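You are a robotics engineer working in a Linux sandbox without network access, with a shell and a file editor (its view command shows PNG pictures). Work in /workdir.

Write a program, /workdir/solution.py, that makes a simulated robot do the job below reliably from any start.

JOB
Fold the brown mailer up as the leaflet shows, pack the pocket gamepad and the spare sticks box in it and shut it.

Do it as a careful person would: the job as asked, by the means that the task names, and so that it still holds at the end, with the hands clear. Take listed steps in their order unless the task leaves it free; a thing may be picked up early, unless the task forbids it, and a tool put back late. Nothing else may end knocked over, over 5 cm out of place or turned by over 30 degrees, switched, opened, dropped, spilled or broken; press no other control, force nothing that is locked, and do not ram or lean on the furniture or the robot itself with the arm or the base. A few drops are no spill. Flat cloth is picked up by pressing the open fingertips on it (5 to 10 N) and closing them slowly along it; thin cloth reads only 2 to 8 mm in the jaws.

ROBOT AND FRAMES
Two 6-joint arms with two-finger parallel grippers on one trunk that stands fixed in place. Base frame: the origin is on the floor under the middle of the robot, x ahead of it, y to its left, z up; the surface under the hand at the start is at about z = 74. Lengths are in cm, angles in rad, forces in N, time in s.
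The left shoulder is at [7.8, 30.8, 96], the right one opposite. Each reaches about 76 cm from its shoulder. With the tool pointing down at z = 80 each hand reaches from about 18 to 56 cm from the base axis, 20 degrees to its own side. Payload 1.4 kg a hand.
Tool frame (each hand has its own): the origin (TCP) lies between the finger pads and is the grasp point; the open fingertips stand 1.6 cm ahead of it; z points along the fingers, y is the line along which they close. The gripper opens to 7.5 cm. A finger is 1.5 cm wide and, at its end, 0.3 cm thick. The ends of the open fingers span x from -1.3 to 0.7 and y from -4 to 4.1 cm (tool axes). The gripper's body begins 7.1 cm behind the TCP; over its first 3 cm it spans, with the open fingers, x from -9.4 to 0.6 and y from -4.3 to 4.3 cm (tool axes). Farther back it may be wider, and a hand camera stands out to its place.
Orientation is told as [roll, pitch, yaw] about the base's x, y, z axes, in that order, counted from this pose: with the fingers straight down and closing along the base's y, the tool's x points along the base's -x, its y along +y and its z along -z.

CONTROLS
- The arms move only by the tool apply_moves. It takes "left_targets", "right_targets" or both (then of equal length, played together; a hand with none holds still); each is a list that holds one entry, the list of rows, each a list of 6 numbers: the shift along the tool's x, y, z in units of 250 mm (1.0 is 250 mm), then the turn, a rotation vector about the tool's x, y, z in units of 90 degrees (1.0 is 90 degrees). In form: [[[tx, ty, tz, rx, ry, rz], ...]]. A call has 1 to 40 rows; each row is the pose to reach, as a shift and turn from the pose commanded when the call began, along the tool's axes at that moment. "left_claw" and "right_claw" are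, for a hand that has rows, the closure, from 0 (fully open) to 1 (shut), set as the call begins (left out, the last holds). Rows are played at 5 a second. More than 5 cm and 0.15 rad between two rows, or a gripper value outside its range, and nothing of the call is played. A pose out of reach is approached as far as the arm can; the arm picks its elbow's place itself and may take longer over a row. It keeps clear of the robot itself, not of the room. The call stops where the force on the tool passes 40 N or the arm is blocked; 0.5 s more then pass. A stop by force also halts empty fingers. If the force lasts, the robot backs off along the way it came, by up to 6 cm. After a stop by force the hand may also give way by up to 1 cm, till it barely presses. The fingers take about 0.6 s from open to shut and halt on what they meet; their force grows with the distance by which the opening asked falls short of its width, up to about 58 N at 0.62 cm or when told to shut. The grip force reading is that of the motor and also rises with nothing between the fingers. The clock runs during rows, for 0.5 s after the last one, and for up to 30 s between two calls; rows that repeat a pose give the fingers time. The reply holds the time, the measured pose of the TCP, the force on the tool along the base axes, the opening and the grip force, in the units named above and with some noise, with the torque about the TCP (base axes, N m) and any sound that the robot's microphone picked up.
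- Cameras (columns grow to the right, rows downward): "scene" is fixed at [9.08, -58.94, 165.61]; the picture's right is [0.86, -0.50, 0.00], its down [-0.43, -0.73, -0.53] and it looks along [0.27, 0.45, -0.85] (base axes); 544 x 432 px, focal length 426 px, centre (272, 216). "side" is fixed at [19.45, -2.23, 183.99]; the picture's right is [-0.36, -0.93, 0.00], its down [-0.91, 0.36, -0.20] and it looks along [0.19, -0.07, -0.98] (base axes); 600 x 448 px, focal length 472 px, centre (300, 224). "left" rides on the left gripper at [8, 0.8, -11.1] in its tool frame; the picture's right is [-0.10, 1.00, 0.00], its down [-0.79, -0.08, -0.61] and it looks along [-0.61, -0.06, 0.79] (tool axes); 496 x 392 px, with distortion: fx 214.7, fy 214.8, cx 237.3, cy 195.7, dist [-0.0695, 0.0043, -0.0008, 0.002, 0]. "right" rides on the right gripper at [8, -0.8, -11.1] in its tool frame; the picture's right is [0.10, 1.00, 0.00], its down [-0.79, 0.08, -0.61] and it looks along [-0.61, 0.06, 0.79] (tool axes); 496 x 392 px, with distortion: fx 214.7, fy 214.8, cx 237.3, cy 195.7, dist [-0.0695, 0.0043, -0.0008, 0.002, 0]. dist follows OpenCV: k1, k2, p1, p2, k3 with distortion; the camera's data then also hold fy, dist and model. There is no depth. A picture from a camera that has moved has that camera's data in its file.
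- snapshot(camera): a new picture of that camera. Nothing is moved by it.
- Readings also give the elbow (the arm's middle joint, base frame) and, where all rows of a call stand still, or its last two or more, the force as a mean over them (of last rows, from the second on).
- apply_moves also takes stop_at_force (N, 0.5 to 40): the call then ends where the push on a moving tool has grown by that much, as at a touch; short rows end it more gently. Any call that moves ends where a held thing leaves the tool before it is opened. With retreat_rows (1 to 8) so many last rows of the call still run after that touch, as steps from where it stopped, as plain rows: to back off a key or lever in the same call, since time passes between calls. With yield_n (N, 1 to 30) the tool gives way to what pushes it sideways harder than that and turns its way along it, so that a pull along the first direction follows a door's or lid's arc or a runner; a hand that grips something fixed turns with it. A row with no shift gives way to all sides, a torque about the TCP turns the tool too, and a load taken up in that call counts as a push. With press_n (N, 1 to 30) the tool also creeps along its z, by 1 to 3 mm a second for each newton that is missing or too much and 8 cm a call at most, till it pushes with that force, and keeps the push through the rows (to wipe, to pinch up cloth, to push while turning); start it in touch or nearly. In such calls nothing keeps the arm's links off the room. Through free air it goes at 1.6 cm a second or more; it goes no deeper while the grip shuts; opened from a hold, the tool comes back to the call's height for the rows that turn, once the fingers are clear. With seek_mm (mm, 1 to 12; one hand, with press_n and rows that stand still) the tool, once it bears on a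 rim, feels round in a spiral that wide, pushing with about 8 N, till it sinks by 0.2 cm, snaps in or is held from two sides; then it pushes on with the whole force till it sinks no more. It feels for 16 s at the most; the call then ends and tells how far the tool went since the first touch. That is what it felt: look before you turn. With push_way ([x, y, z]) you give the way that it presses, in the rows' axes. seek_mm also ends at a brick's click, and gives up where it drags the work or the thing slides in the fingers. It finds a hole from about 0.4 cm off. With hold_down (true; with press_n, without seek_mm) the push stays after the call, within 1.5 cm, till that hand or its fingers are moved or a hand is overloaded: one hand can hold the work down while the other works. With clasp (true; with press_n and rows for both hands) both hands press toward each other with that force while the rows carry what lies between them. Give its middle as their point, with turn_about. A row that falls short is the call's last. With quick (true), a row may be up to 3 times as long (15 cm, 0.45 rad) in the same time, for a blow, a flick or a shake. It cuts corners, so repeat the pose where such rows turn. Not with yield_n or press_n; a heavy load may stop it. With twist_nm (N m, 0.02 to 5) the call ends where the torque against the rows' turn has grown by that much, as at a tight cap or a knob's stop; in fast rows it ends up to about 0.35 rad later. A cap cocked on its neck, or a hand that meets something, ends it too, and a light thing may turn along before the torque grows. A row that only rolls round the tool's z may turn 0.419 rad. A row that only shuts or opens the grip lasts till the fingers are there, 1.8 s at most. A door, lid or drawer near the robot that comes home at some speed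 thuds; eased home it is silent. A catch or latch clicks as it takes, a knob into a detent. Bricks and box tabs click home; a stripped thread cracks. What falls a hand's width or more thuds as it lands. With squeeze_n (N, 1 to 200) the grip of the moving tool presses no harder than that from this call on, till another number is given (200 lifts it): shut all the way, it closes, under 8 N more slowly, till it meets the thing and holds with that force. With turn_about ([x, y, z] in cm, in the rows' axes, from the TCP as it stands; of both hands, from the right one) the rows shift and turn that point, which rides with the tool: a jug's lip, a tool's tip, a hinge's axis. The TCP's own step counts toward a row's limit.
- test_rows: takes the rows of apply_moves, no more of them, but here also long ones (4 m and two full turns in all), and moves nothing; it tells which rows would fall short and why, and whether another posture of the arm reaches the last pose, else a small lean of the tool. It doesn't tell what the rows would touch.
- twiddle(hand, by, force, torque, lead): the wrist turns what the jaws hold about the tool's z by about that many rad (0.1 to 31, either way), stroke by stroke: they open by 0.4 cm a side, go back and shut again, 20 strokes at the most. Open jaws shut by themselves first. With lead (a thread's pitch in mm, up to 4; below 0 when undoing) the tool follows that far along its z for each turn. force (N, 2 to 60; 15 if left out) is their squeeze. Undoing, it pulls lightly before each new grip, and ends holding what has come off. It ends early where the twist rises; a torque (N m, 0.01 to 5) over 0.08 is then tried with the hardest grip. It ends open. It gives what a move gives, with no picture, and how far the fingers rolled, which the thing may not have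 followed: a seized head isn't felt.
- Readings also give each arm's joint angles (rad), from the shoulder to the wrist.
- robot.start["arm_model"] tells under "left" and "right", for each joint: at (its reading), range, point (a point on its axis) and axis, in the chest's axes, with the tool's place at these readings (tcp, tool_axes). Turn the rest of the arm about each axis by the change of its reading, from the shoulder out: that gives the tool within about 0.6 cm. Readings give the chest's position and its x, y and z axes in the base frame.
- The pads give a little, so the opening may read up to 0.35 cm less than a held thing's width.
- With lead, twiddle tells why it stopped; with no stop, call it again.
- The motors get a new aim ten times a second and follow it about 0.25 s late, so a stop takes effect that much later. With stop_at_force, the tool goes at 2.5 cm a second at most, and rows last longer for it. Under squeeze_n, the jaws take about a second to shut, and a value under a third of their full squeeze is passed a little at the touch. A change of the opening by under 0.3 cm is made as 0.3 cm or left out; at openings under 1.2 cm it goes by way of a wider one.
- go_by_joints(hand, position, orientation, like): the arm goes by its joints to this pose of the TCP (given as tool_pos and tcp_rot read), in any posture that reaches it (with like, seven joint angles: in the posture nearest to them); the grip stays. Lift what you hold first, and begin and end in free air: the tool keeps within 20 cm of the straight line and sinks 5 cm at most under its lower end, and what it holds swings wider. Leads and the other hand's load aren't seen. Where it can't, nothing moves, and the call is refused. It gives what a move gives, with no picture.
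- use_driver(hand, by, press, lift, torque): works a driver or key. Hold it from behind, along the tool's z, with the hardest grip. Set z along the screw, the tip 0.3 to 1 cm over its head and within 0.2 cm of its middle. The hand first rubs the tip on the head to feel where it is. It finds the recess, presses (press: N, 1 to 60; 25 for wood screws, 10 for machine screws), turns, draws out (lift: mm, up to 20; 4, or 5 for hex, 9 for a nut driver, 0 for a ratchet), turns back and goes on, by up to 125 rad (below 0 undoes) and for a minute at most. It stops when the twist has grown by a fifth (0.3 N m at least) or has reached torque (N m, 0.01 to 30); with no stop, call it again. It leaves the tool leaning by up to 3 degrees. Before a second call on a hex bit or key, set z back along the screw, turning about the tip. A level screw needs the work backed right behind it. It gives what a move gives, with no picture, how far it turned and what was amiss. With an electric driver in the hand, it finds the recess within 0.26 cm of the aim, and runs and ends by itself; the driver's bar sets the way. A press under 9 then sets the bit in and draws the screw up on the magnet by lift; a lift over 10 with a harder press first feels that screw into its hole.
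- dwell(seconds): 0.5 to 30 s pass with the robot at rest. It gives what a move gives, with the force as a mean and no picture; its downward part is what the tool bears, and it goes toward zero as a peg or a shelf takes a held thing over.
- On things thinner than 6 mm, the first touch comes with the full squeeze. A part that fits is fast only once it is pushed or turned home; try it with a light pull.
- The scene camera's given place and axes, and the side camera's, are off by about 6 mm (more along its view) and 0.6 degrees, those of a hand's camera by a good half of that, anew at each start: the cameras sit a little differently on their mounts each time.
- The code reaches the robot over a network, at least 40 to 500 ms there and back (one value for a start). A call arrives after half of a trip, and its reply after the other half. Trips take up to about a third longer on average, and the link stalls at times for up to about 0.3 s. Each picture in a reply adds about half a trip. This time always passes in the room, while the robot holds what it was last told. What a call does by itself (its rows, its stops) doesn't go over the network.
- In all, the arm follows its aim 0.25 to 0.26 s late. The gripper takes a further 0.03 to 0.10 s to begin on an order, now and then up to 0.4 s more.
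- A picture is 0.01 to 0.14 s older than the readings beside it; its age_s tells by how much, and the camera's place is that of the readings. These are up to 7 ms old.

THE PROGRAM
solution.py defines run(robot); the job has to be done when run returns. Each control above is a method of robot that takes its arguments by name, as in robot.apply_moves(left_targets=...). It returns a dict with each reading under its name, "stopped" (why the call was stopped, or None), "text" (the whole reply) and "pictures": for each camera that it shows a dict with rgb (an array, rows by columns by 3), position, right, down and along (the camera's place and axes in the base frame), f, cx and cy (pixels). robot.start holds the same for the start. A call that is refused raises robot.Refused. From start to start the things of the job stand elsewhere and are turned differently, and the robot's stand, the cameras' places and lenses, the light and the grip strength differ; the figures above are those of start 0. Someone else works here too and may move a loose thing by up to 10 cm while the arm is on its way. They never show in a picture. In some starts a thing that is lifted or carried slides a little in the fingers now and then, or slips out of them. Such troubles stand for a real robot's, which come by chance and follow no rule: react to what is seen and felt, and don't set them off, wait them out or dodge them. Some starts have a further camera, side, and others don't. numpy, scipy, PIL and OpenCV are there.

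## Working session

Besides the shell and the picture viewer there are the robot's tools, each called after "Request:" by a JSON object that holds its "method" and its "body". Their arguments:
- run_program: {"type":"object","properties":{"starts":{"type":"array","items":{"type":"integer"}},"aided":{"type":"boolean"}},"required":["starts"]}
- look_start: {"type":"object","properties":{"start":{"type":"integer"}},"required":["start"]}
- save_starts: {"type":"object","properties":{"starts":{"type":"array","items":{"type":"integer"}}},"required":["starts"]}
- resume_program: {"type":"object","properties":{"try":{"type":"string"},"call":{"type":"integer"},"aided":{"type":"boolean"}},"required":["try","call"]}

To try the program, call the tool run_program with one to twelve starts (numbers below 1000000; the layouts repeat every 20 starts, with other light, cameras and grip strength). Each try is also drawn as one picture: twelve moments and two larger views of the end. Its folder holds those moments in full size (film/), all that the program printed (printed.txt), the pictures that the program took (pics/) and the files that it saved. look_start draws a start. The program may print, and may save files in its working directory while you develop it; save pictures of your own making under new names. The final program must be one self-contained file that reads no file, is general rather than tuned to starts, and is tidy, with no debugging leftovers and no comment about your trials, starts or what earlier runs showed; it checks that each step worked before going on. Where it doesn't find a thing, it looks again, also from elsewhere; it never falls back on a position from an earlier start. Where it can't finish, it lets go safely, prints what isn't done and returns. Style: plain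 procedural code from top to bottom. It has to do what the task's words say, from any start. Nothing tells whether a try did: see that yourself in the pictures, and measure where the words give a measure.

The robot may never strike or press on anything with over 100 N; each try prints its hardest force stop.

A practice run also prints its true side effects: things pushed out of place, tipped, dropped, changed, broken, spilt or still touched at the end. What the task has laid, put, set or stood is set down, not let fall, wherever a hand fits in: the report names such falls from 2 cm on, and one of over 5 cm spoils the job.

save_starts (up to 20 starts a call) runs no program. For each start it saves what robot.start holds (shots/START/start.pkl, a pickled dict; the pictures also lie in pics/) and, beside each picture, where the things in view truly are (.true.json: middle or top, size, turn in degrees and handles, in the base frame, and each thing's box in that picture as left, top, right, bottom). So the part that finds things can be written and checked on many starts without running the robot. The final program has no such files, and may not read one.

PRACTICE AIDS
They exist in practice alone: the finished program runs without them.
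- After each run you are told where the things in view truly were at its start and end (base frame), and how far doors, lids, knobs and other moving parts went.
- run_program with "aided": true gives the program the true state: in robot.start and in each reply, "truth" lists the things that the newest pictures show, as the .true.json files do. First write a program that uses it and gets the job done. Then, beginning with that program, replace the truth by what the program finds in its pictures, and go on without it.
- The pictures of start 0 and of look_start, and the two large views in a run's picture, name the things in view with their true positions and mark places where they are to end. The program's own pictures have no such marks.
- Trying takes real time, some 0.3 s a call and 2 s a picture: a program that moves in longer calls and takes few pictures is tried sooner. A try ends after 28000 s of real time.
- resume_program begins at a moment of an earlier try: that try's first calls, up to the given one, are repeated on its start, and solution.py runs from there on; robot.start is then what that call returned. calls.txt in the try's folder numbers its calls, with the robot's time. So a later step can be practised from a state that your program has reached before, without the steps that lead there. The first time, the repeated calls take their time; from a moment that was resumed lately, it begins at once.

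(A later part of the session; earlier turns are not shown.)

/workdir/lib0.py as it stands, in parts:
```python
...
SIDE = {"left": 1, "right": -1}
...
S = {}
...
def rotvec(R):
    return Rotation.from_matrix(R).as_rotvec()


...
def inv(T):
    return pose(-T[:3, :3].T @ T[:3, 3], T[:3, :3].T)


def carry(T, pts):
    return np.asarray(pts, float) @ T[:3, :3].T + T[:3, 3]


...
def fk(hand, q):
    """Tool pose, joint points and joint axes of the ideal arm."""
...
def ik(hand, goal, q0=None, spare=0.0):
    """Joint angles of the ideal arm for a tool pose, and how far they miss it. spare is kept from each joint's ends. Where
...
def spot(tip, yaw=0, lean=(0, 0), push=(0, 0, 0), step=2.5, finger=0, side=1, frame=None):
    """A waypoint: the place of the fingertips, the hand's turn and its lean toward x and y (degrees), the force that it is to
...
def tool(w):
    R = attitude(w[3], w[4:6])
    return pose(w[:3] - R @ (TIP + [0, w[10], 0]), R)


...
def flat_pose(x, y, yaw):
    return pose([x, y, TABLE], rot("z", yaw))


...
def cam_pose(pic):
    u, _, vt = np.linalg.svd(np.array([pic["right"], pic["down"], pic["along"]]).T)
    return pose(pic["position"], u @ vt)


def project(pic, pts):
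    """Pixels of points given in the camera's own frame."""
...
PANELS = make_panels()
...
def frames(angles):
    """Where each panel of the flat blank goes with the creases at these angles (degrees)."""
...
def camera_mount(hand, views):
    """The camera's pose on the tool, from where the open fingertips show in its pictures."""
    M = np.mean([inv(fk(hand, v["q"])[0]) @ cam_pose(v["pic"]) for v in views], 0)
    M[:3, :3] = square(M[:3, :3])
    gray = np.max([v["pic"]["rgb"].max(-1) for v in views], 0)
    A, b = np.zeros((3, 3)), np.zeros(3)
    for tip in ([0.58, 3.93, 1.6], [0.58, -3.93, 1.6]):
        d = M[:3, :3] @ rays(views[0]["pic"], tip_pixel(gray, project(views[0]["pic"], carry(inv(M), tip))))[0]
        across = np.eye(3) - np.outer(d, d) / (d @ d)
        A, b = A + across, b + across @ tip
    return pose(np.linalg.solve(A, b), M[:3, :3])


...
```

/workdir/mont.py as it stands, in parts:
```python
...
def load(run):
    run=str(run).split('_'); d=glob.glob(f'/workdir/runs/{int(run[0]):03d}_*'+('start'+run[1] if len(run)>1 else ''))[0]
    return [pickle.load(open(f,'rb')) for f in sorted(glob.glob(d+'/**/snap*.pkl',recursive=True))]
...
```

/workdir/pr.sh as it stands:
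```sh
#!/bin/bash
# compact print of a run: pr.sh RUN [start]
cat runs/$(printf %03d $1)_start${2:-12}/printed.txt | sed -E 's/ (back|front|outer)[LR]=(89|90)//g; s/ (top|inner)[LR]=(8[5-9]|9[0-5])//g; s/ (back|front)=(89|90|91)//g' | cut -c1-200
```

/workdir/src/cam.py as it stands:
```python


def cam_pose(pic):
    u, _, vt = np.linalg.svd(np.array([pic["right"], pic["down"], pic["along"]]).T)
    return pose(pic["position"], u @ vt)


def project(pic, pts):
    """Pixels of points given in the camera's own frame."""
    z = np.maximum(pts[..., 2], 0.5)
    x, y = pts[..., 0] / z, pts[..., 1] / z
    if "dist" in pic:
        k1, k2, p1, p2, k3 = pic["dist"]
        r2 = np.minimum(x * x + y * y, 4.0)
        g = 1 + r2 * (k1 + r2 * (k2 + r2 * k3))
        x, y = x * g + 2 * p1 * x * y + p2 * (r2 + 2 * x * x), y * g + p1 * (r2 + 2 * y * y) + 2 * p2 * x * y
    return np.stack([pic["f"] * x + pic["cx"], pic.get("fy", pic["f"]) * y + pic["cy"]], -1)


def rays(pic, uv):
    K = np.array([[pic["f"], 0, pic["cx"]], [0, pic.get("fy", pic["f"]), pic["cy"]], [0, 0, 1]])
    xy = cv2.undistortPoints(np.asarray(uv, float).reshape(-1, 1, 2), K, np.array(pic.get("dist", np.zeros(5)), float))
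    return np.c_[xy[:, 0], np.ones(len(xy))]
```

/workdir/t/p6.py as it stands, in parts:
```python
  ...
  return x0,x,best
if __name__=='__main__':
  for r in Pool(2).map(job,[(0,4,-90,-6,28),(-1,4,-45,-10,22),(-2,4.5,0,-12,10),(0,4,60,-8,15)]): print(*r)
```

```bash
cd /workdir && ./pr.sh 57 | head -90
```

```text
around f+(2.60,-28.94,0.40) f-(8.65,-33.35,0.39) t=441 (36.0,-1.7,7.0,0.0) | r(5.6,-31.1,0.4) off(-0.0,0.1,-0.1) F(-3,0,1) w7.49 g0
taken f+(3.73,-29.79,0.30) f-(7.30,-32.40,0.28) t=445 (36.0,-1.7,7.0,0.0) | r(5.5,-31.1,0.3) off(-0.1,0.1,-0.2) F(-0,-0,1) w4.42 g12
lifted f+(3.81,-29.72,11.65) f-(7.39,-32.31,11.64) t=447 (36.0,-1.7,7.0,0.0) | r(5.6,-31.0,11.6) off(-0.1,0.2,-0.4) F(-0,0,-2) w4.42 g12
True
above f+(-2.17,-4.26,9.24) f-(2.09,-4.26,10.43) t=451 (36.0,-1.7,7.0,0.0) | r(-0.0,-4.3,9.8) off(-0.0,-0.3,-0.2) F(-2,-4,1) w4.42 g12
in f+(-0.96,-4.00,3.47) f-(3.31,-3.98,4.64) t=452 (36.0,-1.7,7.0,0.0) | r(1.2,-4.0,4.1) off(-0.3,-0.0,-0.0) F(-2,-1,2) w4.42 g12
down f+(-0.81,-3.98,0.54) f-(3.46,-3.95,1.69) t=454 (36.0,-1.7,7.0,0.0) | r(1.3,-4.0,1.1) off(-0.2,0.0,-0.3) F(2,2,5) w4.42 g12
opened f+(-0.95,-3.98,0.46) f-(3.98,-3.93,1.82) t=456 (36.0,-1.7,7.0,0.0) | r(1.5,-4.0,1.1) off(0.0,0.0,-0.2) F(0,-0,-1) w5.12 g0
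out f+(-2.21,-3.89,8.00) f-(2.72,-3.88,9.39) t=458 (36.1,-1.7,7.0,0.0) | r(0.3,-3.9,8.7) off(0.2,0.1,-0.3) F(0,-2,-3) w5.12 g0
   MOVED (-0.8,0.2,-3.0) push_forward:937
1.5 t=461 (35.3,-1.5,4.0,0.0) | r(2.6,-3.8,1.4) off(0.7,0.3,0.3) F(-1,-2,0)
   MOVED (-0.9,-0.1,-3.0) push_forward:939
pushed t=463 (34.4,-1.6,1.0,0.0) | r(0.8,-3.9,1.2) off(0.3,0.1,0.1) F(2,2,-0)
sticks t=468 (34.4,-1.6,1.0,0.0) | l(-1.7,22.6,13.8) off(-0.4,0.2,-0.2) F(2,0,-1) w7.46 g0 r(-3.0,-22.9,14.1) off(-0.2,-0.1,0.1) F(2,0,-0)
    pocket gamepad (12.7,23.6,0.8) -158.0 0
    spare sticks box (0.3,-4.5,1.3) -86.0 0
MARK sticks call 17 t 468.9
around f+(11.14,27.14,0.31) f-(13.92,20.22,0.19) t=474 (34.4,-1.6,1.0,0.0) | l(12.5,23.7,0.3) off(-0.2,0.1,-0.2) F(1,-1,1) w7.46 g0
taken f+(11.55,26.07,0.08) f-(13.42,21.45,0.00) t=478 (34.4,-1.6,1.0,0.0) | l(12.5,23.8,0.0) off(-0.2,0.2,-0.4) F(1,-1,2) w4.98 g10
lifted f+(11.80,26.03,11.65) f-(13.67,21.42,11.56) t=480 (34.4,-1.6,1.0,0.0) | l(12.7,23.7,11.6) off(0.0,0.1,-0.4) F(1,-0,-2) w4.98 g10
True
above f+(2.42,1.99,9.97) f-(-2.37,2.03,8.61) t=485 (34.4,-1.6,1.0,0.0) | l(0.0,2.0,9.3) off(-0.5,0.2,-0.7) F(-4,6,-1) w4.98 g9
in f+(4.36,1.78,4.98) f-(-0.43,1.79,3.62) t=487 (34.4,-1.6,1.0,0.0) | l(2.0,1.8,4.3) off(-0.0,-0.0,0.1) F(0,-2,2) w4.98 g10
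   MOVED (0.6,-0.1,0.0) put_in:928
down f+(5.33,1.74,3.27) f-(0.50,1.74,1.89) t=489 (35.0,-1.7,1.0,0.0) | l(2.9,1.7,2.6) off(0.0,-0.1,1.1) F(-0,-2,5) w5.02 g11
   MOVED (0.5,-0.1,0.0) put_in:929
opened f+(5.88,1.51,3.33) f-(0.54,1.53,1.73) t=490 (35.5,-1.8,1.0,0.0) | l(3.2,1.5,2.5) off(0.3,-0.3,1.0) F(-1,2,1) w5.58 g0
out f+(4.38,1.67,9.85) f-(-0.99,1.69,8.31) t=492 (35.5,-1.8,1.0,0.0) | l(1.7,1.7,9.1) off(0.3,-0.1,0.1) F(-1,1,-2) w5.58 g0
packed t=496 (35.5,-1.8,1.0,0.0) | l(-1.4,21.9,14.7) off(0.2,-0.1,0.7) F(1,-1,-0) w5.58 g0 r(1.0,-23.3,14.0) off(-0.3,-0.2,0.0) F(2,1,-1)
    pocket gamepad (2.6,2.5,2.4) 89.0 12
    spare sticks box (0.3,-4.6,1.3) -85.0 0
MARK packed call 31 t 497.4
ridge t=503 (35.5,-1.8,1.0,0.0) | r(-2.6,-8.9,6.9) off(0.2,0.1,-0.1) F(1,2,17)
wing held t=509 (35.5,-1.8,1.0,0.0) lid=-6 | l(6.1,11.5,12.9) off(-0.2,-0.1,-0.1) F(-0,1,2) w0.20 g59
wing t=515 (35.5,-1.8,1.0,0.0) back=88 lid=-4 wingL=126 | l(3.7,6.6,13.2) off(-0.3,-0.4,-0.0) F(-2,4,-1) w0.20 g59
back t=518 (35.6,-1.8,1.0,0.0) back=88 lid=-5 wingL=78 | l(3.3,9.3,13.2) off(-0.2,0.0,-0.1) F(0,-3,3) w0.20 g59
free f+(-0.87,11.31,17.49) f-(-1.40,8.86,17.54) t=521 (35.6,-1.8,1.0,0.0) wingL=66 | l(-1.1,10.1,17.5) off(-0.0,-0.2,0.3) F(3,-0,0) w2.51 g0
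beside wing f+(6.98,11.54,12.40) f-(1.98,11.53,12.84) t=526 (35.6,-1.9,1.0,0.0) wingL=66 | l(4.5,11.5,12.6) off(-0.3,0.0,-0.5) F(2,2,1) w5.02 g0
115 f+(6.99,7.66,12.42) f-(2.00,7.63,12.94) t=528 (35.6,-1.9,1.0,0.0) wingL=113 | l(4.5,7.6,12.7) off(-0.3,0.4,-0.4) F(-2,0,1) w5.02 g0
130 f+(5.79,6.55,12.39) f-(2.31,6.51,12.79) t=530 (35.6,-1.9,1.0,0.0) lid=-2 wingL=129 | l(4.1,6.5,12.6) off(-0.5,0.5,-0.5) F(2,2,0) w3.50 g0
pinched f+(6.35,5.28,12.84) f-(5.14,5.26,12.95) t=532 (35.7,-1.9,0.0,1.0) lid=-3 wingL=167 | l(5.7,5.3,12.9) off(0.1,0.5,-0.2) F(-3,2,1) w1.22 g0
free f+(7.05,14.37,14.98) f-(2.64,14.37,15.34) t=536 (35.7,-2.0,0.0,0.0) wingL=93 | l(4.8,14.4,15.2) off(-0.1,-0.1,0.0) F(-2,-1,-2) w4.42 g0
ridge t=544 (35.8,-2.0,0.0,0.0) wingL=93 | l(-2.8,8.6,7.1) off(0.0,-0.4,0.0) F(-0,-1,19)
wing held t=549 (35.7,-1.8,0.0,0.0) lid=-6 wingL=93 | r(6.1,-11.4,12.9) off(-0.3,0.1,-0.1) F(-1,-1,3) w0.20 g59
wing t=555 (35.8,-1.7,0.0,0.0) back=88 lid=-4 wingL=93 wingR=126 | r(4.0,-6.9,13.2) off(-0.1,0.0,-0.0) F(-2,-4,1) w0.20 g58
back t=558 (35.8,-1.7,0.0,0.0) lid=-5 wingL=93 wingR=78 | r(3.5,-9.2,13.3) off(-0.1,0.1,-0.0) F(2,2,-2) w0.20 g59
free f+(-1.01,-8.93,17.54) f-(-0.49,-11.39,17.49) t=561 (35.8,-1.7,0.0,0.0) wingL=93 wingR=66 | r(-0.8,-10.2,17.5) off(0.2,0.0,0.3) F(3,2,-0) w2.51 g0
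beside wing f+(2.19,-11.57,13.46) f-(7.20,-11.55,13.12) t=566 (35.8,-1.7,0.0,0.0) wingL=93 wingR=66 | r(4.7,-11.6,13.3) off(-0.1,-0.1,0.2) F(2,-1,0) w5.02 g0
115 f+(2.01,-7.60,12.58) f-(7.01,-7.64,12.11) t=568 (35.8,-1.7,0.0,0.0) wingL=93 wingR=117 | r(4.5,-7.6,12.3) off(-0.3,-0.4,-0.8) F(1,-2,-0) w5.02 g0
130 f+(2.38,-6.51,12.46) f-(5.86,-6.55,12.12) t=569 (35.8,-1.7,0.0,0.0) wingL=93 wingR=133 | r(4.1,-6.5,12.3) off(-0.4,-0.5,-0.8) F(3,-1,0) w3.50 g0
   MOVED (0.3,0.1,2.0) pinch_wing:973
pinched f+(4.99,-5.41,12.38) f-(6.20,-5.43,12.28) t=572 (36.1,-1.6,2.0,0.0) lid=-2 wingL=93 wingR=166 | r(5.6,-5.4,12.3) off(-0.1,-0.6,-0.7) F(-3,-2,1) w1.22 g0
free f+(2.66,-14.61,14.96) f-(7.07,-14.60,14.64) t=575 (36.1,-1.6,2.0,0.0) wingL=93 wingR=92 | r(4.9,-14.6,14.8) off(-0.1,-0.1,-0.3) F(-5,3,0) w4.42 g0
MARK wings call 67 t 576.1
tuck held t=582 (36.2,-1.5,2.0,0.0) back=88 lid=-8 tuck=13 wingL=93 wingR=92 | r(7.4,-1.5,19.4) off(-0.2,0.0,-0.1) F(0,0,6) w0.20 g59
58 t=584 (36.2,-1.5,2.0,0.0) back=85 lid=-18 tuck=54 wingL=93 wingR=92 | r(8.8,-1.3,18.4) off(-0.4,0.2,0.2) F(2,3,6) w0.20 g59
tuck t=586 (36.2,-1.5,2.0,0.0) back=86 lid=-39 tuck=115 wingL=93 wingR=92 | r(11.1,-1.6,15.3) off(0.2,-0.0,0.1) F(1,2,7) w0.20 g59
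back t=588 (36.2,-1.5,2.0,0.0) back=88 lid=-24 tuck=64 wingL=93 wingR=92 | r(8.9,-1.6,18.0) off(0.0,-0.1,-0.2) F(-4,-4,1) w0.20 g59
free f+(4.21,-3.82,21.60) f-(6.93,-3.81,23.81) t=591 (36.2,-1.5,2.0,0.0) lid=-17 tuck=59 wingL=93 wingR=92 | r(5.6,-3.8,22.7) off(0.2,0.0,0.2) F(2,2,-0) w3.50 g0
MARK tuck call 76 t 592.4
over f+(7.04,-3.50,21.53) f-(11.60,-3.49,23.00) t=596 (36.2,-1.5,2.0,0.0) lid=-17 tuck=59 wingL=93 wingR=92 | r(9.3,-3.5,22.3) off(0.0,0.0,-0.1) F(-5,-5,-3) w4.79 g0
8 f+(0.44,-3.50,16.66) f-(5.25,-3.45,16.54) t=598 (36.2,-1.5,2.0,0.0) lid=8 tuck=94 wingL=93 wingR=92 | r(2.8,-3.5,16.6) off(-0.1,0.0,-0.3) F(-1,-0,2) w4.82 g0
24 f+(-1.51,-3.52,14.07) f-(3.28,-3.49,13.53) t=600 (36.2,-1.5,2.0,0.0) lid=24 tuck=115 wingL=93 wingR=92 | r(0.9,-3.5,13.8) off(0.1,0.0,-0.1) F(-3,-2,4) w4.82 g2
squeezed f+(-1.75,-3.46,14.10) f-(2.24,-3.44,13.58) t=601 (36.2,-1.5,2.0,0.0) lid=23 tuck=112 wingL=93 wingR=92 | r(0.2,-3.4,13.8) off(-0.3,0.0,0.2) F(2,2,3) w4.03 g1
left f+(-1.75,-3.46,14.10) f-(2.24,-3.44,13.58) t=604 (36.2,-1.5,2.0,0.0) lid=23 tuck=112 wingL=93 wingR=92 | r(0.2,-3.4,13.8) off(-0.3,0.0,0.2) F(1,1,4) w4.03 g1
38 f+(-3.21,-3.66,12.42) f-(0.81,-3.66,12.73) t=606 (36.2,-1.5,2.0,0.0) lid=34 tuck=112 wingL=93 wingR=92 | r(-1.2,-3.7,12.6) off(-0.1,-0.2,0.3) F(2,2,4) w4.03 g2
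50 f+(-4.10,-3.56,10.51) f-(-0.29,-3.52,11.69) t=607 (36.4,-1.5,3.0,0.0) lid=47 tuck=113 wingL=93 wingR=92 | r(-2.2,-3.5,11.1) off(-0.1,-0.0,0.4) F(0,2,3) w3.99 g2
   MOVED (0.9,0.2,0.0) shut_lid:1020
60 f+(-4.09,-3.34,8.30) f-(-0.53,-3.30,10.20) t=609 (37.3,-1.3,3.0,0.0) lid=61 tuck=111 wingL=93 wingR=92 | r(-2.3,-3.3,9.2) off(0.4,0.2,-0.1) F(1,4,2) w4.03 g4
69 f+(-4.13,-3.47,6.54) f-(-0.93,-3.48,9.00) t=610 (37.4,-1.3,3.0,0.0) lid=71 tuck=110 wingL=93 wingR=92 | r(-2.5,-3.5,7.8) off(0.5,0.0,-0.2) F(0,0,4) w4.03 g4
opened f+(-5.87,-3.44,7.02) f-(-1.26,-3.45,8.06) t=612 (37.3,-1.3,2.0,0.0) lid=77 tuck=100 wingL=93 wingR=92 | r(-3.6,-3.4,7.5) off(0.1,0.1,-1.0) F(-2,-3,2) w4.72 g0
shut f+(-7.11,-3.63,7.16) f-(-1.41,-3.59,6.19) t=615 (37.1,-1.4,2.0,0.0) lid=91 tuck=88 wingL=89 wingR=91 | r(-4.3,-3.6,6.7) off(0.4,-0.1,-0.3) F(-4,-2,16) w5.78 g0
free f+(-7.31,-3.76,11.59) f-(-1.62,-3.79,10.41) t=617 (37.1,-1.4,2.0,0.0) lid=91 tuck=88 wingL=89 wingR=91 | r(-4.5,-3.8,11.0) off(-0.1,-0.2,-0.9) F(1,1,-2) w5.81 g0
end t=620 (37.1,-1.4,2.0,0.0) lid=91 tuck=88 wingL=89 wingR=91 | l(-1.5,21.8,14.0) off(-0.3,-0.2,-0.0) F(-0,1,-1) r(-2.0,-23.2,14.0) off(-0.2,-0.3,0.0) F(2,0,0) w5.81 g0
    pocket gamepad (2.8,2.6,2.4) 88.0 12
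    spare sticks box (0.2,-4.8,1.3) -85.0 0
```

```bash
cd /workdir && ls shots/0 shots/0/pics; cat shots/2/pics/000_side.true.json | python3 -c "
import json,sys
for t in json.load(sys.stdin): print(t)" | cut -c1-260 | grep -v 'mailer .* \(wall\|ear\|wing\)' ; python3 - <<'E'
import cv2,numpy as np
ims=[cv2.resize(cv2.imread(f'/workdir/shots/{i}/pics/000_scene.png'),(380,300),interpolation=cv2.INTER_AREA) for i in range(20)]
cv2.imwrite('/workdir/t/a.png',np.vstack([np.hstack(ims[i:i+5]) for i in range(0,20,5)]))
E
```

```text
shots/0:
pics
start.pkl

shots/0/pics:
000_left.json
000_left.png
000_left.true.json
000_right.json
000_right.png
000_right.true.json
000_scene.json
000_scene.png
000_scene.true.json
000_side.json
000_side.png
000_side.true.json
time_s
things
```

View /workdir/t/a.png

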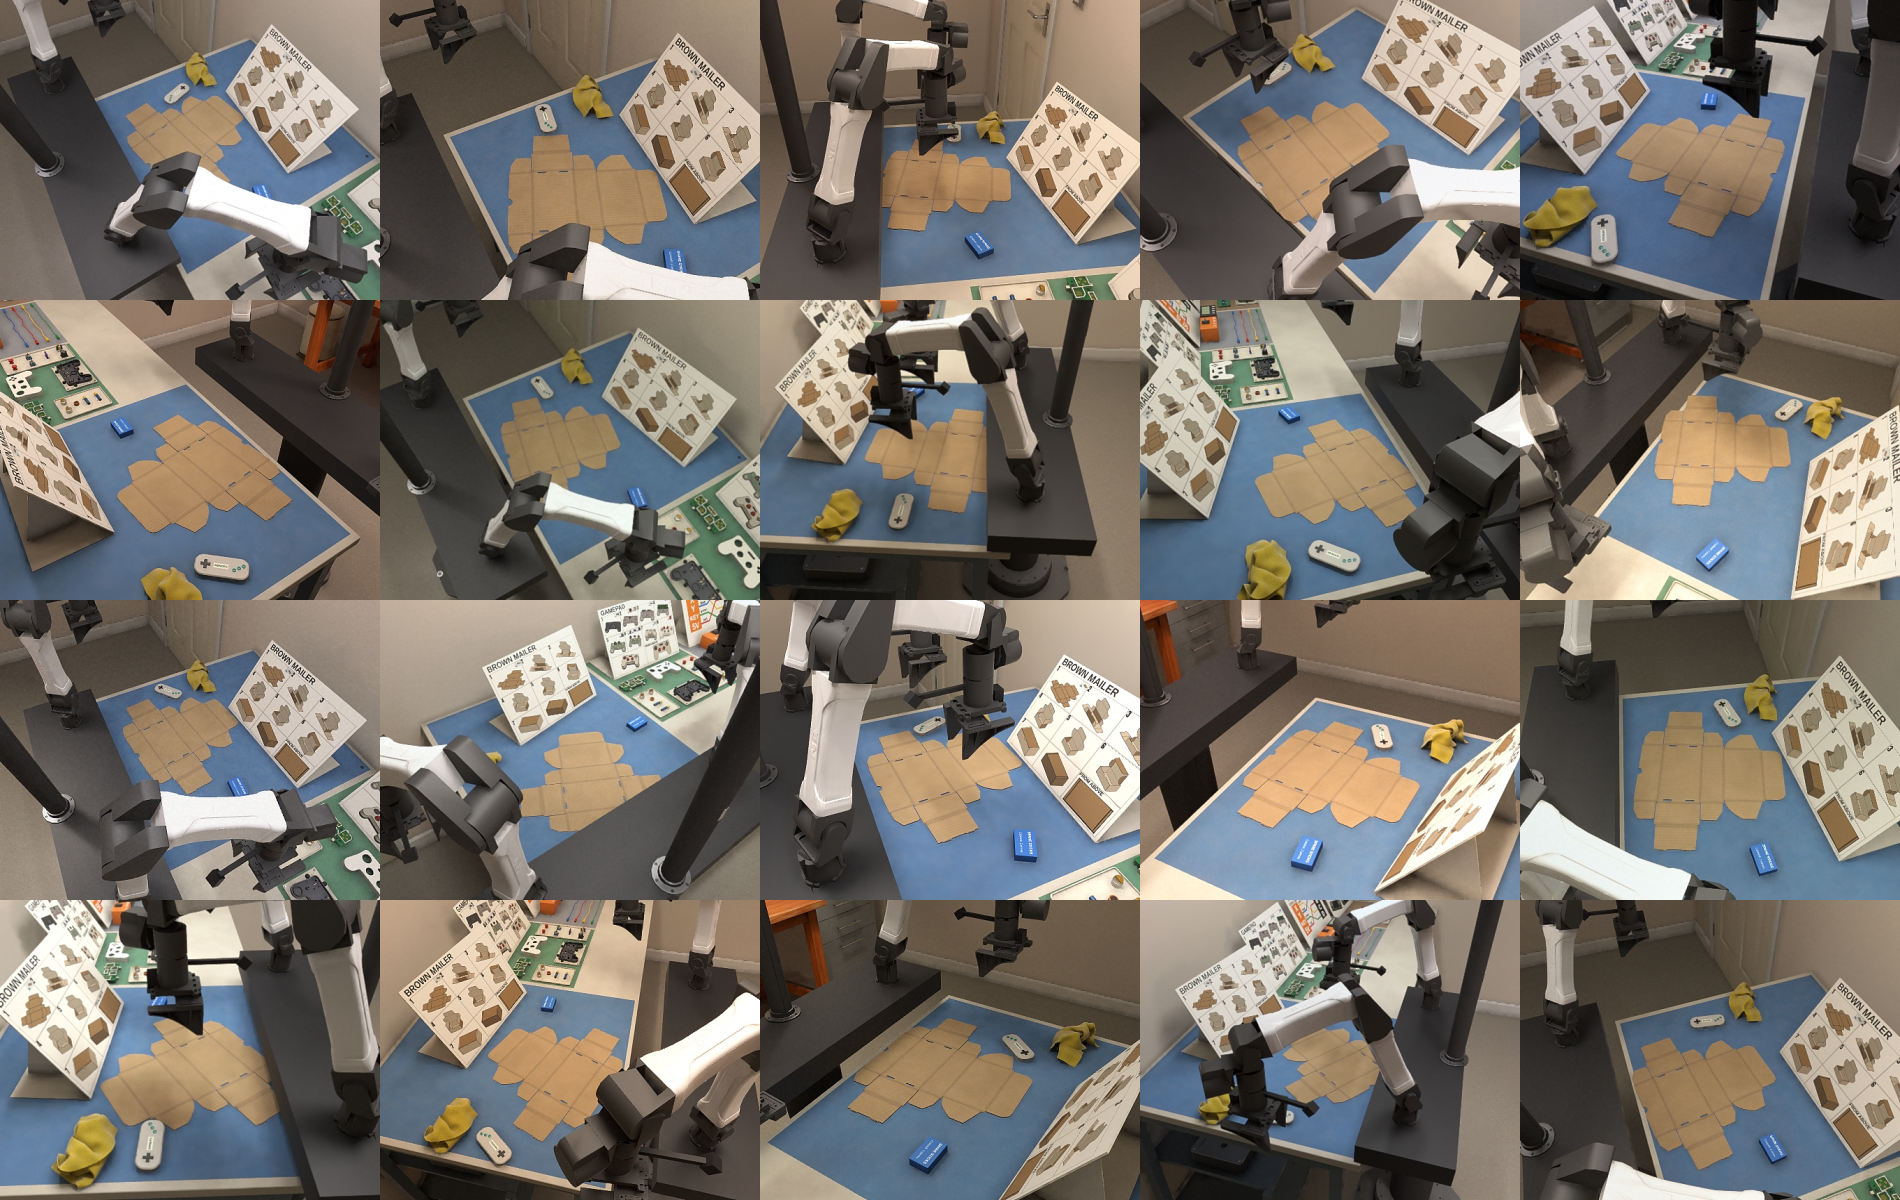

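```bash
cd /workdir && cat src/arm.py src/cam.py src/model.py src/fit0.py src/calib.py > lib0.py && cat > t/top.py <<'E'
import sys; sys.path.insert(0,'/workdir')
import pickle,json,cv2,numpy as np
from lib0 import *
def top(pic,sc=4,x=(5,85),y=(-50,60),z=74):
    xs=np.arange(x[1],x[0],-1/sc); ys=np.arange(y[1],y[0],-1/sc)
    X,Y=np.meshgrid(xs,ys,indexing='ij'); P=np.stack([X,Y,np.full_like(X,z)],-1)
    uv=project(pic,carry(inv(cam_pose(pic)),P)).astype(np.float32)
    return cv2.remap(pic['rgb'],uv[...,0]-.5,uv[...,1]-.5,cv2.INTER_LINEAR)
if __name__=='__main__':
  ims=[]
  for i in range(20):
    r=pickle.load(open(f'/workdir/shots/{i}/start.pkl','rb'))
    im=top(r['pictures']['side'])[:,:,::-1].copy()
    px=lambda P:np.c_[(60-P[:,1])*4,(85-P[:,0])*4].astype(np.int32)
    for box,ang,col in (((29,0,0),{},(0,0,255)),((36.5,0,0),{'back':43},(0,255,0))):
        F=frames(ang)
        for n in PANELS:
            o=np.c_[np.array(PANELS[n][3]),np.zeros(len(PANELS[n][3]))]
            cv2.polylines(im,[px(carry(flat_pose(*box)@F[n],o))],True,col,1)
    cv2.putText(im,str(i),(5,20),0,.7,(255,255,255),2)
    ims.append(im)
  cv2.imwrite('/workdir/t/a.png',np.vstack([np.hstack(ims[i:i+4]) for i in range(0,20,4)]))
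E
python3 t/top.py
```

```text
(no output)
```

View /workdir/t/a.png

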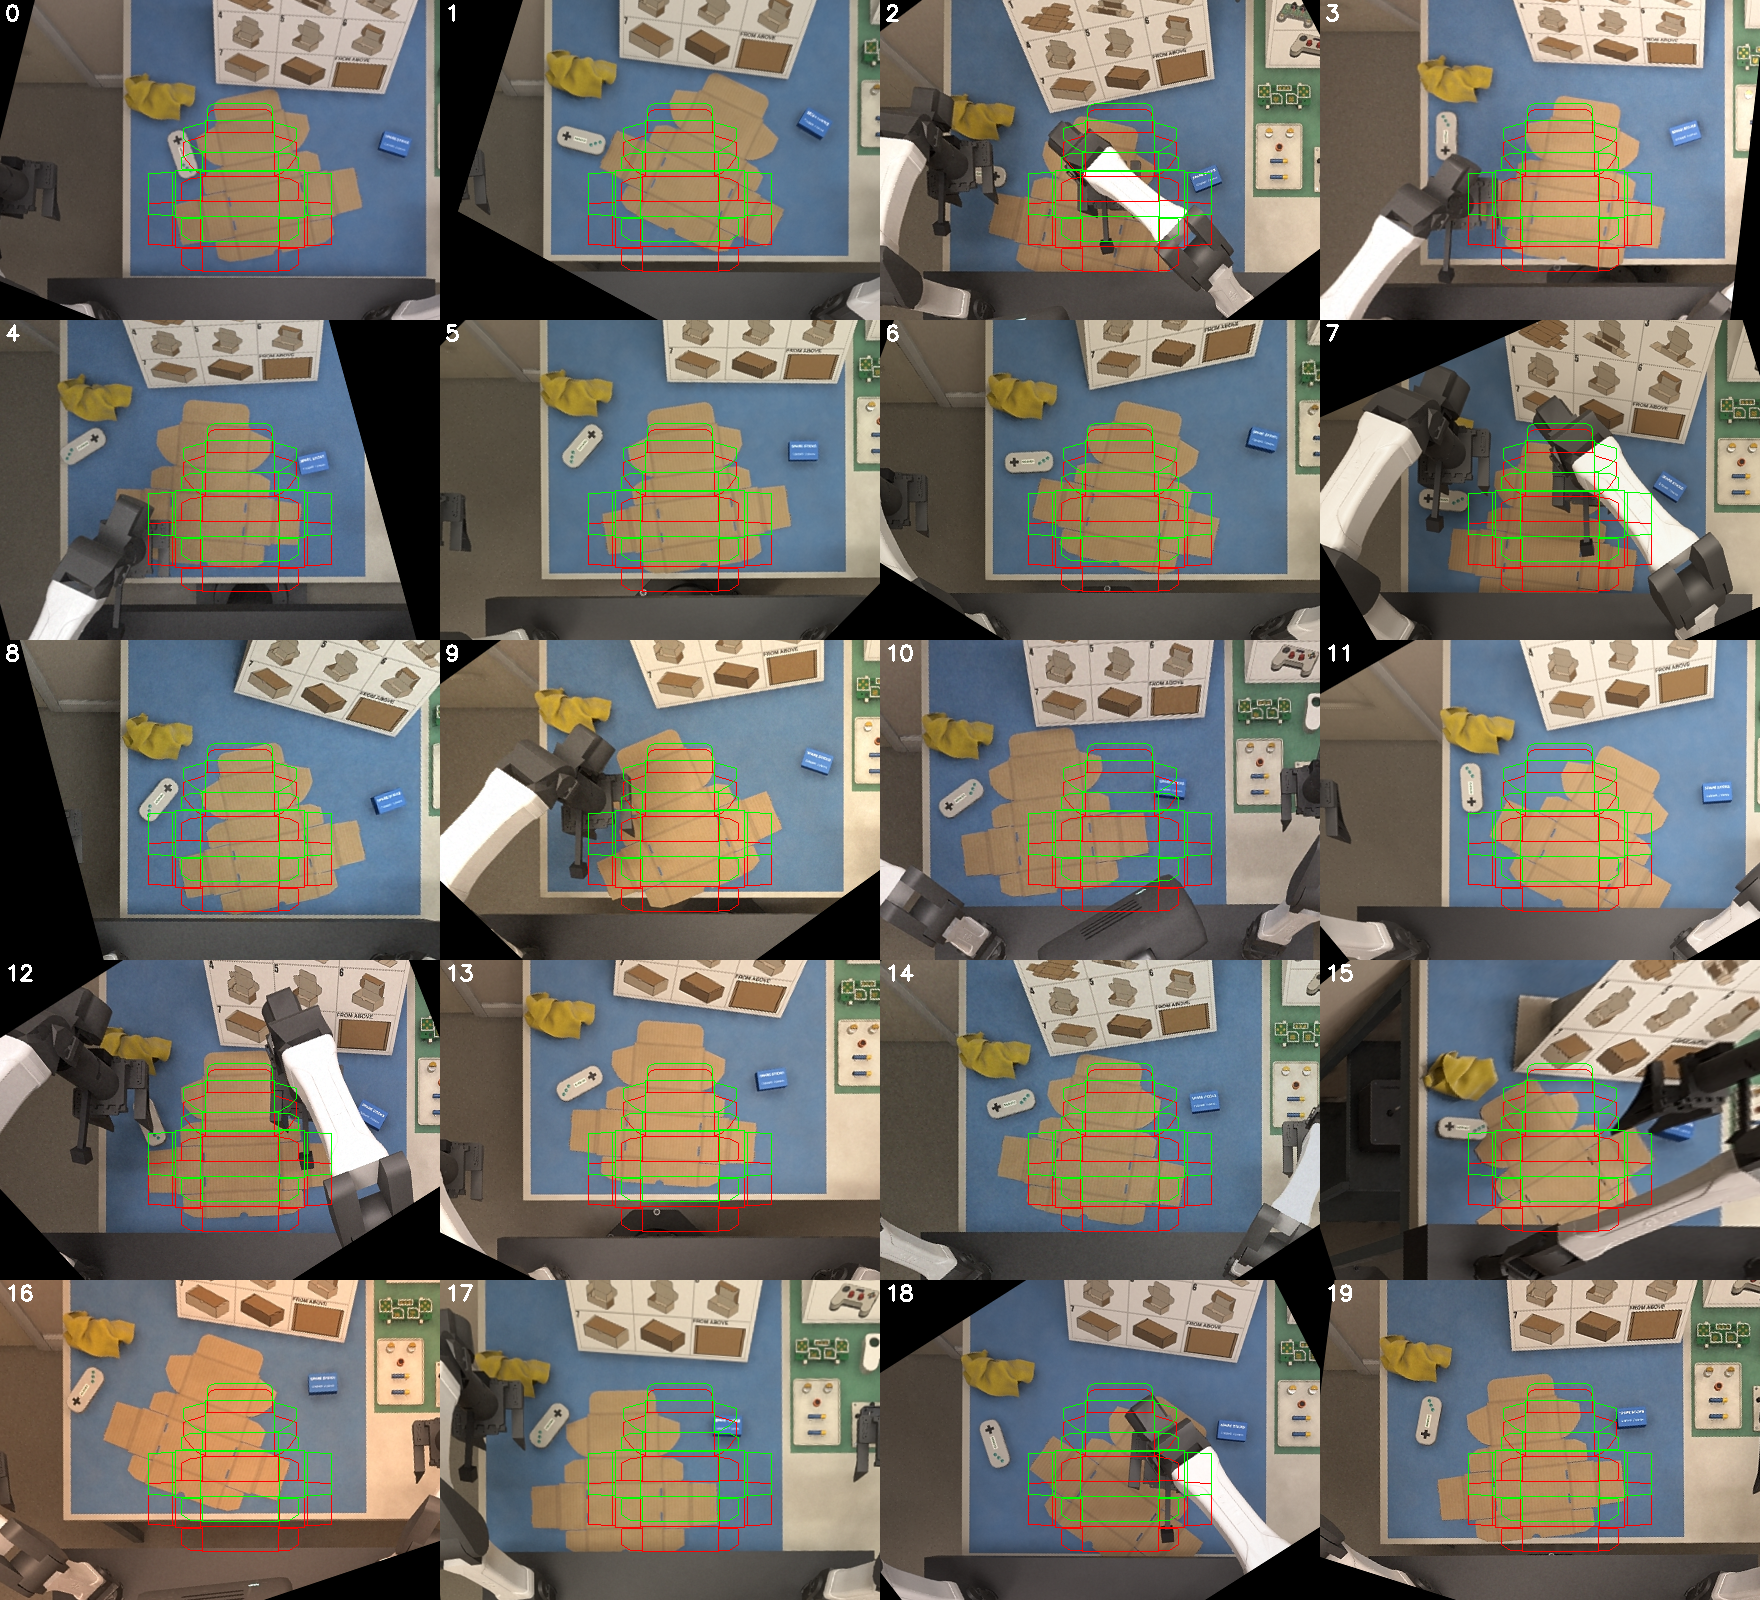

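```bash
cd /workdir && cat t/lay.py; cat > t/p5.py <<'E'
import sys; sys.path.insert(0,'/workdir')
from plan import *
import json,glob
for i in range(20):
    T={}
    for f in glob.glob(f'/workdir/shots/{i}/pics/*.true.json'):
        for t in json.load(open(f))['things']: T[t['name']]=t
    out=[]
    for h,n in (('left','pocket gamepad'),('right','spare sticks box')):
        t=T[n]; x,y=t['centre'][:2]
        for k in (-360,-180,0,180,360):
            yaw=t['yaw']+k
            if abs(yaw)>150: continue
            w=spot((0,0,0.45),frame=(x,y,yaw)); q,m=ik(h,tool(w),None,np.array([3,3,22,11,7,7])); N=fk(h,q)[0]
            e=np.degrees(rotvec(tool(w)[:3,:3].T@N[:3,:3]))
            out.append('%s(%.0f,%.0f) yaw %.0f m%.1f e%s'%(h[0],x,y,yaw*SIDE[h],m,e.round()))
    print(i,' | '.join(out))
print(T['pocket gamepad'],T['spare sticks box'],T.keys())
print(np.degrees(S['arm']['left']['range']))
E
python3 t/p5.py
```

```text
import sys; sys.path.insert(0,'/workdir')
import pickle,json,numpy as np,cv2,mont
from lib0 import *
ims=[]
for n in range(20):
    st=pickle.load(open(f'shots/{n}/start.pkl','rb')); pic=st['pictures']['side']
    k=3.6
    xs=85-np.arange(int(80*k))/k; ys=50-np.arange(int(100*k))/k
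    P=np.stack(np.broadcast_arrays(xs[:,None],ys[None,:],74.0),-1)
    uv=project(pic,carry(inv(cam_pose(pic)),P.reshape(-1,3))).reshape(len(xs),len(ys),2).astype(np.float32)
    im=cv2.remap(pic['rgb'][:,:,::-1],uv[...,0]-.5,uv[...,1]-.5,cv2.INTER_LINEAR)
    for x in (15,35,55,75): cv2.line(im,(0,int((85-x)*k)),(im.shape[1],int((85-x)*k)),(0,255,0),1)
    for y in (-25,0,25): cv2.line(im,(int((50-y)*k),0),(int((50-y)*k),im.shape[0]),(0,255,0),1)
    T={}
    for c in ('side','scene'):
        for t in json.load(open(f'shots/{n}/pics/000_{c}.true.json'))['things']: T[t['name']]=t
    b=T['brown mailer']; g=T.get('pocket gamepad'); s=T.get('spare sticks box')
    B=flat_pose(*b['centre'][:2],b['yaw']+90)
    print(n,b['centre'][:2],b['yaw']+90,'pad',g and (g['centre'][:2],g['yaw'],carry(inv(B),g['centre'])[:2].round(0)),'sticks',s and (s['centre'][:2],s['yaw'],carry(inv(B),s['centre'])[:2].round(0)))
    cv2.putText(im,str(n),(5,22),0,0.8,(0,255,255),2); ims.append(im)
mont.mont(ims,5)
0 l(47,15) yaw 19 m0.0 e[ 0. -0. -0.] | r(49,-38) yaw 107 m0.0 e[ 0. -0. -0.] | r(49,-38) yaw -73 m0.0 e[-0.  0.  0.]
1 l(50,25) yaw -104 m0.0 e[ 0. -0. -0.] | l(50,25) yaw 76 m0.0 e[-0.  0.  0.] | r(54,-32) yaw 121 m0.0 e[ 0.  1. -2.] | r(54,-32) yaw -59 m0.0 e[ 0. -0. -0.]
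2 l(42,35) yaw -98 m0.0 e[ 0. -0. -0.] | l(42,35) yaw 82 m0.0 e[-0.  0.  0.] | r(41,-21) yaw 69 m0.0 e[ 0.  0. -0.] | r(41,-21) yaw -111 m0.0 e[-0. -0.  0.]
3 l(52,28) yaw 0 m0.0 e[ 0. -0. -0.] | r(53,-31) yaw 73 m0.0 e[-0. -0.  0.] | r(53,-31) yaw -107 m0.0 e[-0. -0.  0.]
4 l(54,39) yaw -58 m0.0 e[-0. -0.  0.] | l(54,39) yaw 122 m0.0 e[-0. -0.  0.] | r(50,-18) yaw 78 m0.0 e[ 0.  0. -0.] | r(50,-18) yaw -102 m0.0 e[-0.  0.  0.]
5 l(53,24) yaw -41 m0.0 e[-0. -0.  0.] | l(53,24) yaw 139 m2.4 e[-8.  7. 26.] | r(51,-30) yaw 90 m0.0 e[ 0.  0. -0.] | r(51,-30) yaw -90 m0.0 e[-0.  0.  0.]
6 l(49,24) yaw -87 m0.0 e[ 0.  0. -0.] | l(49,24) yaw 93 m0.0 e[-0. -0.  0.] | r(55,-34) yaw 104 m0.0 e[ 0. -0. -0.] | r(55,-34) yaw -76 m0.0 e[ 0. -0. -0.]
7 l(39,29) yaw -94 m0.0 e[ 0.  0. -0.] | l(39,29) yaw 86 m0.0 e[-0.  0.  0.] | r(42,-27) yaw 122 m0.1 e[ 2.  3. -8.] | r(42,-27) yaw -58 m0.0 e[-0.  0.  0.]
8 l(45,20) yaw -39 m0.0 e[-0. -0.  0.] | l(45,20) yaw 141 m3.8 e[-12.   9.  31.] | r(45,-37) yaw 70 m0.0 e[ 0.  0. -0.] | r(45,-37) yaw -110 m0.0 e[-1.  1.  3.]
9 l(54,24) yaw -108 m0.0 e[ 0. -0. -0.] | l(54,24) yaw 72 m0.0 e[ 0. -0. -0.] | r(54,-34) yaw 108 m0.0 e[ 0. -0. -0.] | r(54,-34) yaw -72 m0.0 e[ 0. -0. -0.]
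10 l(45,40) yaw -54 m0.0 e[ 0.  0. -0.] | l(45,40) yaw 126 m0.0 e[-0. -0.  0.] | r(48,-12) yaw 97 m0.0 e[ 1.  1. -3.] | r(48,-12) yaw -83 m0.0 e[ 0. -0. -0.]
11 l(47,22) yaw 4 m0.0 e[ 0. -0. -0.] | r(46,-38) yaw 86 m0.0 e[ 0.  0. -0.] | r(46,-38) yaw -94 m0.0 e[-0. -0.  0.]
12 l(44,22) yaw 22 m0.0 e[-0. -0. -0.] | r(45,-32) yaw 119 m0.0 e[ 0. -0. -0.] | r(45,-32) yaw -61 m0.0 e[-0.  0.  0.]
13 l(54,26) yaw -62 m0.0 e[-0. -0.  0.] | l(54,26) yaw 118 m0.0 e[-1.  2.  6.] | r(55,-22) yaw 82 m0.0 e[-0. -0.  0.] | r(55,-22) yaw -98 m0.0 e[ 0. -0. -0.]
14 l(49,26) yaw -73 m0.0 e[ 0.  0. -0.] | l(49,26) yaw 107 m0.0 e[-0. -0.  0.] | r(49,-22) yaw 83 m0.0 e[ 0.  0. -0.] | r(49,-22) yaw -97 m0.0 e[-0.  0.  0.]
15 l(43,25) yaw -94 m0.0 e[ 0.  0. -0.] | l(43,25) yaw 86 m0.0 e[-0.  0.  0.] | r(44,-28) yaw 105 m0.0 e[ 0. -0. -0.] | r(44,-28) yaw -75 m0.0 e[-0.  0.  0.]
16 l(57,39) yaw -34 m0.0 e[-3. -3.  0.] | l(57,39) yaw 146 m0.5 e[-4.  5. 18.] | r(58,-20) yaw 87 m0.0 e[-0.  0.  0.] | r(58,-20) yaw -93 m0.0 e[ 2. -0. -0.]
17 l(48,32) yaw -38 m0.0 e[-0. -0.  0.] | l(48,32) yaw 142 m0.9 e[-5.  6. 19.] | r(48,-12) yaw 92 m0.0 e[ 0. -0. -0.] | r(48,-12) yaw -88 m0.0 e[ 0. -0. -0.]
18 l(44,31) yaw 18 m0.0 e[ 0. -0. -0.] | r(47,-27) yaw 96 m0.0 e[ 0. -0. -0.] | r(47,-27) yaw -84 m0.0 e[-0.  0.  0.]
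19 l(50,32) yaw -11 m0.0 e[-0. -0.  0.] | r(51,-18) yaw 86 m0.0 e[ 0. -0. -0.] | r(51,-18) yaw -94 m0.0 e[ 0. -0. -0.]
{'name': 'pocket gamepad', 'centre': [50.5, 32.4, 74.8], 'size': [12.0, 5.0, 1.7], 'yaw': -11.0, 'tilt': 0, 'foot_top_z': [74.0, 75.7], 'box': [127, 210, 151, 233]} {'name': 'spare sticks box', 'centre': [51.0, -17.7, 75.0], 'size': [7.0, 4.5, 2.0], 'yaw': -86.0, 'tilt': 0, 'foot_top_z': [74.0, 76.0], 'box': [-31, 240, 3, 261]} dict_keys(['brown mailer', 'pocket gamepad', 'brown mailer inside', 'spare sticks box', 'battery cell', 'inner parts tray', 'lower shell', 'speaker', 'brown mailer left inner wall', 'brown mailer right inner wall', 'rumble motor', 'brown mailer left wall top', 'brown mailer right wall top', 'brown mailer right front ear'])
[[-148.  173.]
 [ -88.  118.]
 [   2.  175.]
 [ -88.   88.]
 [   2.  178.]
 [-118.  118.]]
```

```bash
cd /workdir && ls runs/005_start12/*.pkl | head -20; python3 - <<'E'
import pickle,cv2,numpy as np
ims=[pickle.load(open(f'/workdir/runs/005_start12/snap{i:03d}.pkl','rb'))['pic']['rgb'][:,:,::-1] for i in (0,1,2,3,4,5)]
ims+=[cv2.imread(f'/workdir/shots/{i}/pics/000_{h}.png') for i,h in ((2,'right'),(7,'left'))]
cv2.imwrite('/workdir/t/a.png',np.vstack([np.hstack(ims[i:i+4]) for i in (0,4)]))
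for i in range(20):
    r=pickle.load(open(f'/workdir/shots/{i}/start.pkl','rb')); print(i,r['left_tool_pos'],r['right_tool_pos'],r['chest position'],np.round([r['pictures'][h]['f'] for h in ('left','right')]),r['pictures']['left']['rgb'].shape)
E
```

```text
runs/005_start12/snap000.pkl
runs/005_start12/snap001.pkl
runs/005_start12/snap002.pkl
runs/005_start12/snap003.pkl
runs/005_start12/snap004.pkl
runs/005_start12/snap005.pkl
runs/005_start12/snap006.pkl
runs/005_start12/snap007.pkl
runs/005_start12/snap008.pkl
runs/005_start12/snap009.pkl
runs/005_start12/snap010.pkl
runs/005_start12/snap011.pkl
runs/005_start12/snap012.pkl
runs/005_start12/snap013.pkl
runs/005_start12/state_cal.pkl
runs/005_start12/state_touched.pkl
0 [28.99, 41.6, 95.14] [27.62, -57.61, 95.57] [-0.0, 0.02, 96.01] [215. 215.] (392, 496, 3)
1 [27.09, 45.26, 95.13] [31.53, -54.31, 95.3] [0.02, 0.01, 96.0] [215. 215.] (392, 496, 3)
2 [29.53, 26.21, 97.35] [27.47, -1.94, 95.33] [0.0, -0.01, 96.0] [215. 215.] (392, 496, 3)
3 [31.63, 11.39, 98.38] [31.47, -54.15, 95.43] [0.01, -0.01, 96.01] [215. 215.] (392, 496, 3)
4 [28.88, 16.61, 99.49] [36.74, -46.52, 95.26] [-0.0, 0.01, 96.0] [215. 215.] (392, 496, 3)
5 [27.45, 44.31, 99.64] [24.82, -48.2, 100.31] [0.01, -0.01, 96.0] [215. 215.] (392, 496, 3)
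6 [27.42, 45.06, 98.85] [31.53, -54.28, 95.37] [0.01, -0.01, 96.0] [215. 215.] (392, 496, 3)
7 [36.22, 16.29, 95.36] [32.57, -7.29, 95.37] [0.01, -0.01, 96.01] [215. 215.] (392, 496, 3)
8 [29.23, 41.63, 95.16] [22.09, -50.25, 101.99] [-0.01, -0.0, 96.01] [215. 215.] (392, 496, 3)
9 [32.68, 6.99, 95.55] [30.95, -55.12, 95.49] [-0.0, 0.01, 95.99] [215. 215.] (392, 496, 3)
10 [18.47, 52.52, 102.74] [30.88, -37.88, 95.0] [0.01, -0.0, 96.01] [215. 215.] (392, 496, 3)
11 [28.82, 42.83, 95.1] [28.7, -56.94, 95.38] [-0.02, 0.02, 95.99] [215. 215.] (392, 496, 3)
12 [36.13, 16.6, 95.31] [35.85, -17.22, 95.31] [-0.0, 0.01, 95.99] [215. 215.] (392, 496, 3)
13 [25.05, 47.81, 98.84] [27.52, -44.65, 101.6] [-0.01, -0.02, 96.0] [215. 215.] (392, 496, 3)
14 [29.76, 55.79, 95.44] [27.98, -43.83, 95.13] [-0.01, 0.0, 95.98] [215. 215.] (392, 496, 3)
15 [32.61, 8.65, 95.29] [37.58, -20.7, 95.32] [0.01, 0.01, 96.0] [215. 215.] (392, 496, 3)
16 [22.26, 50.32, 100.4] [29.03, -41.68, 97.48] [-0.01, -0.01, 96.01] [215. 215.] (392, 496, 3)
17 [36.64, 34.63, 95.3] [30.09, -39.28, 95.11] [0.01, -0.01, 95.99] [215. 215.] (392, 496, 3)
18 [31.87, 53.89, 95.48] [31.45, -9.35, 95.46] [-0.0, 0.01, 96.0] [215. 215.] (392, 496, 3)
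19 [28.39, 57.38, 95.46] [28.63, -42.59, 95.0] [-0.0, -0.0, 96.01] [215. 215.] (392, 496, 3)
```

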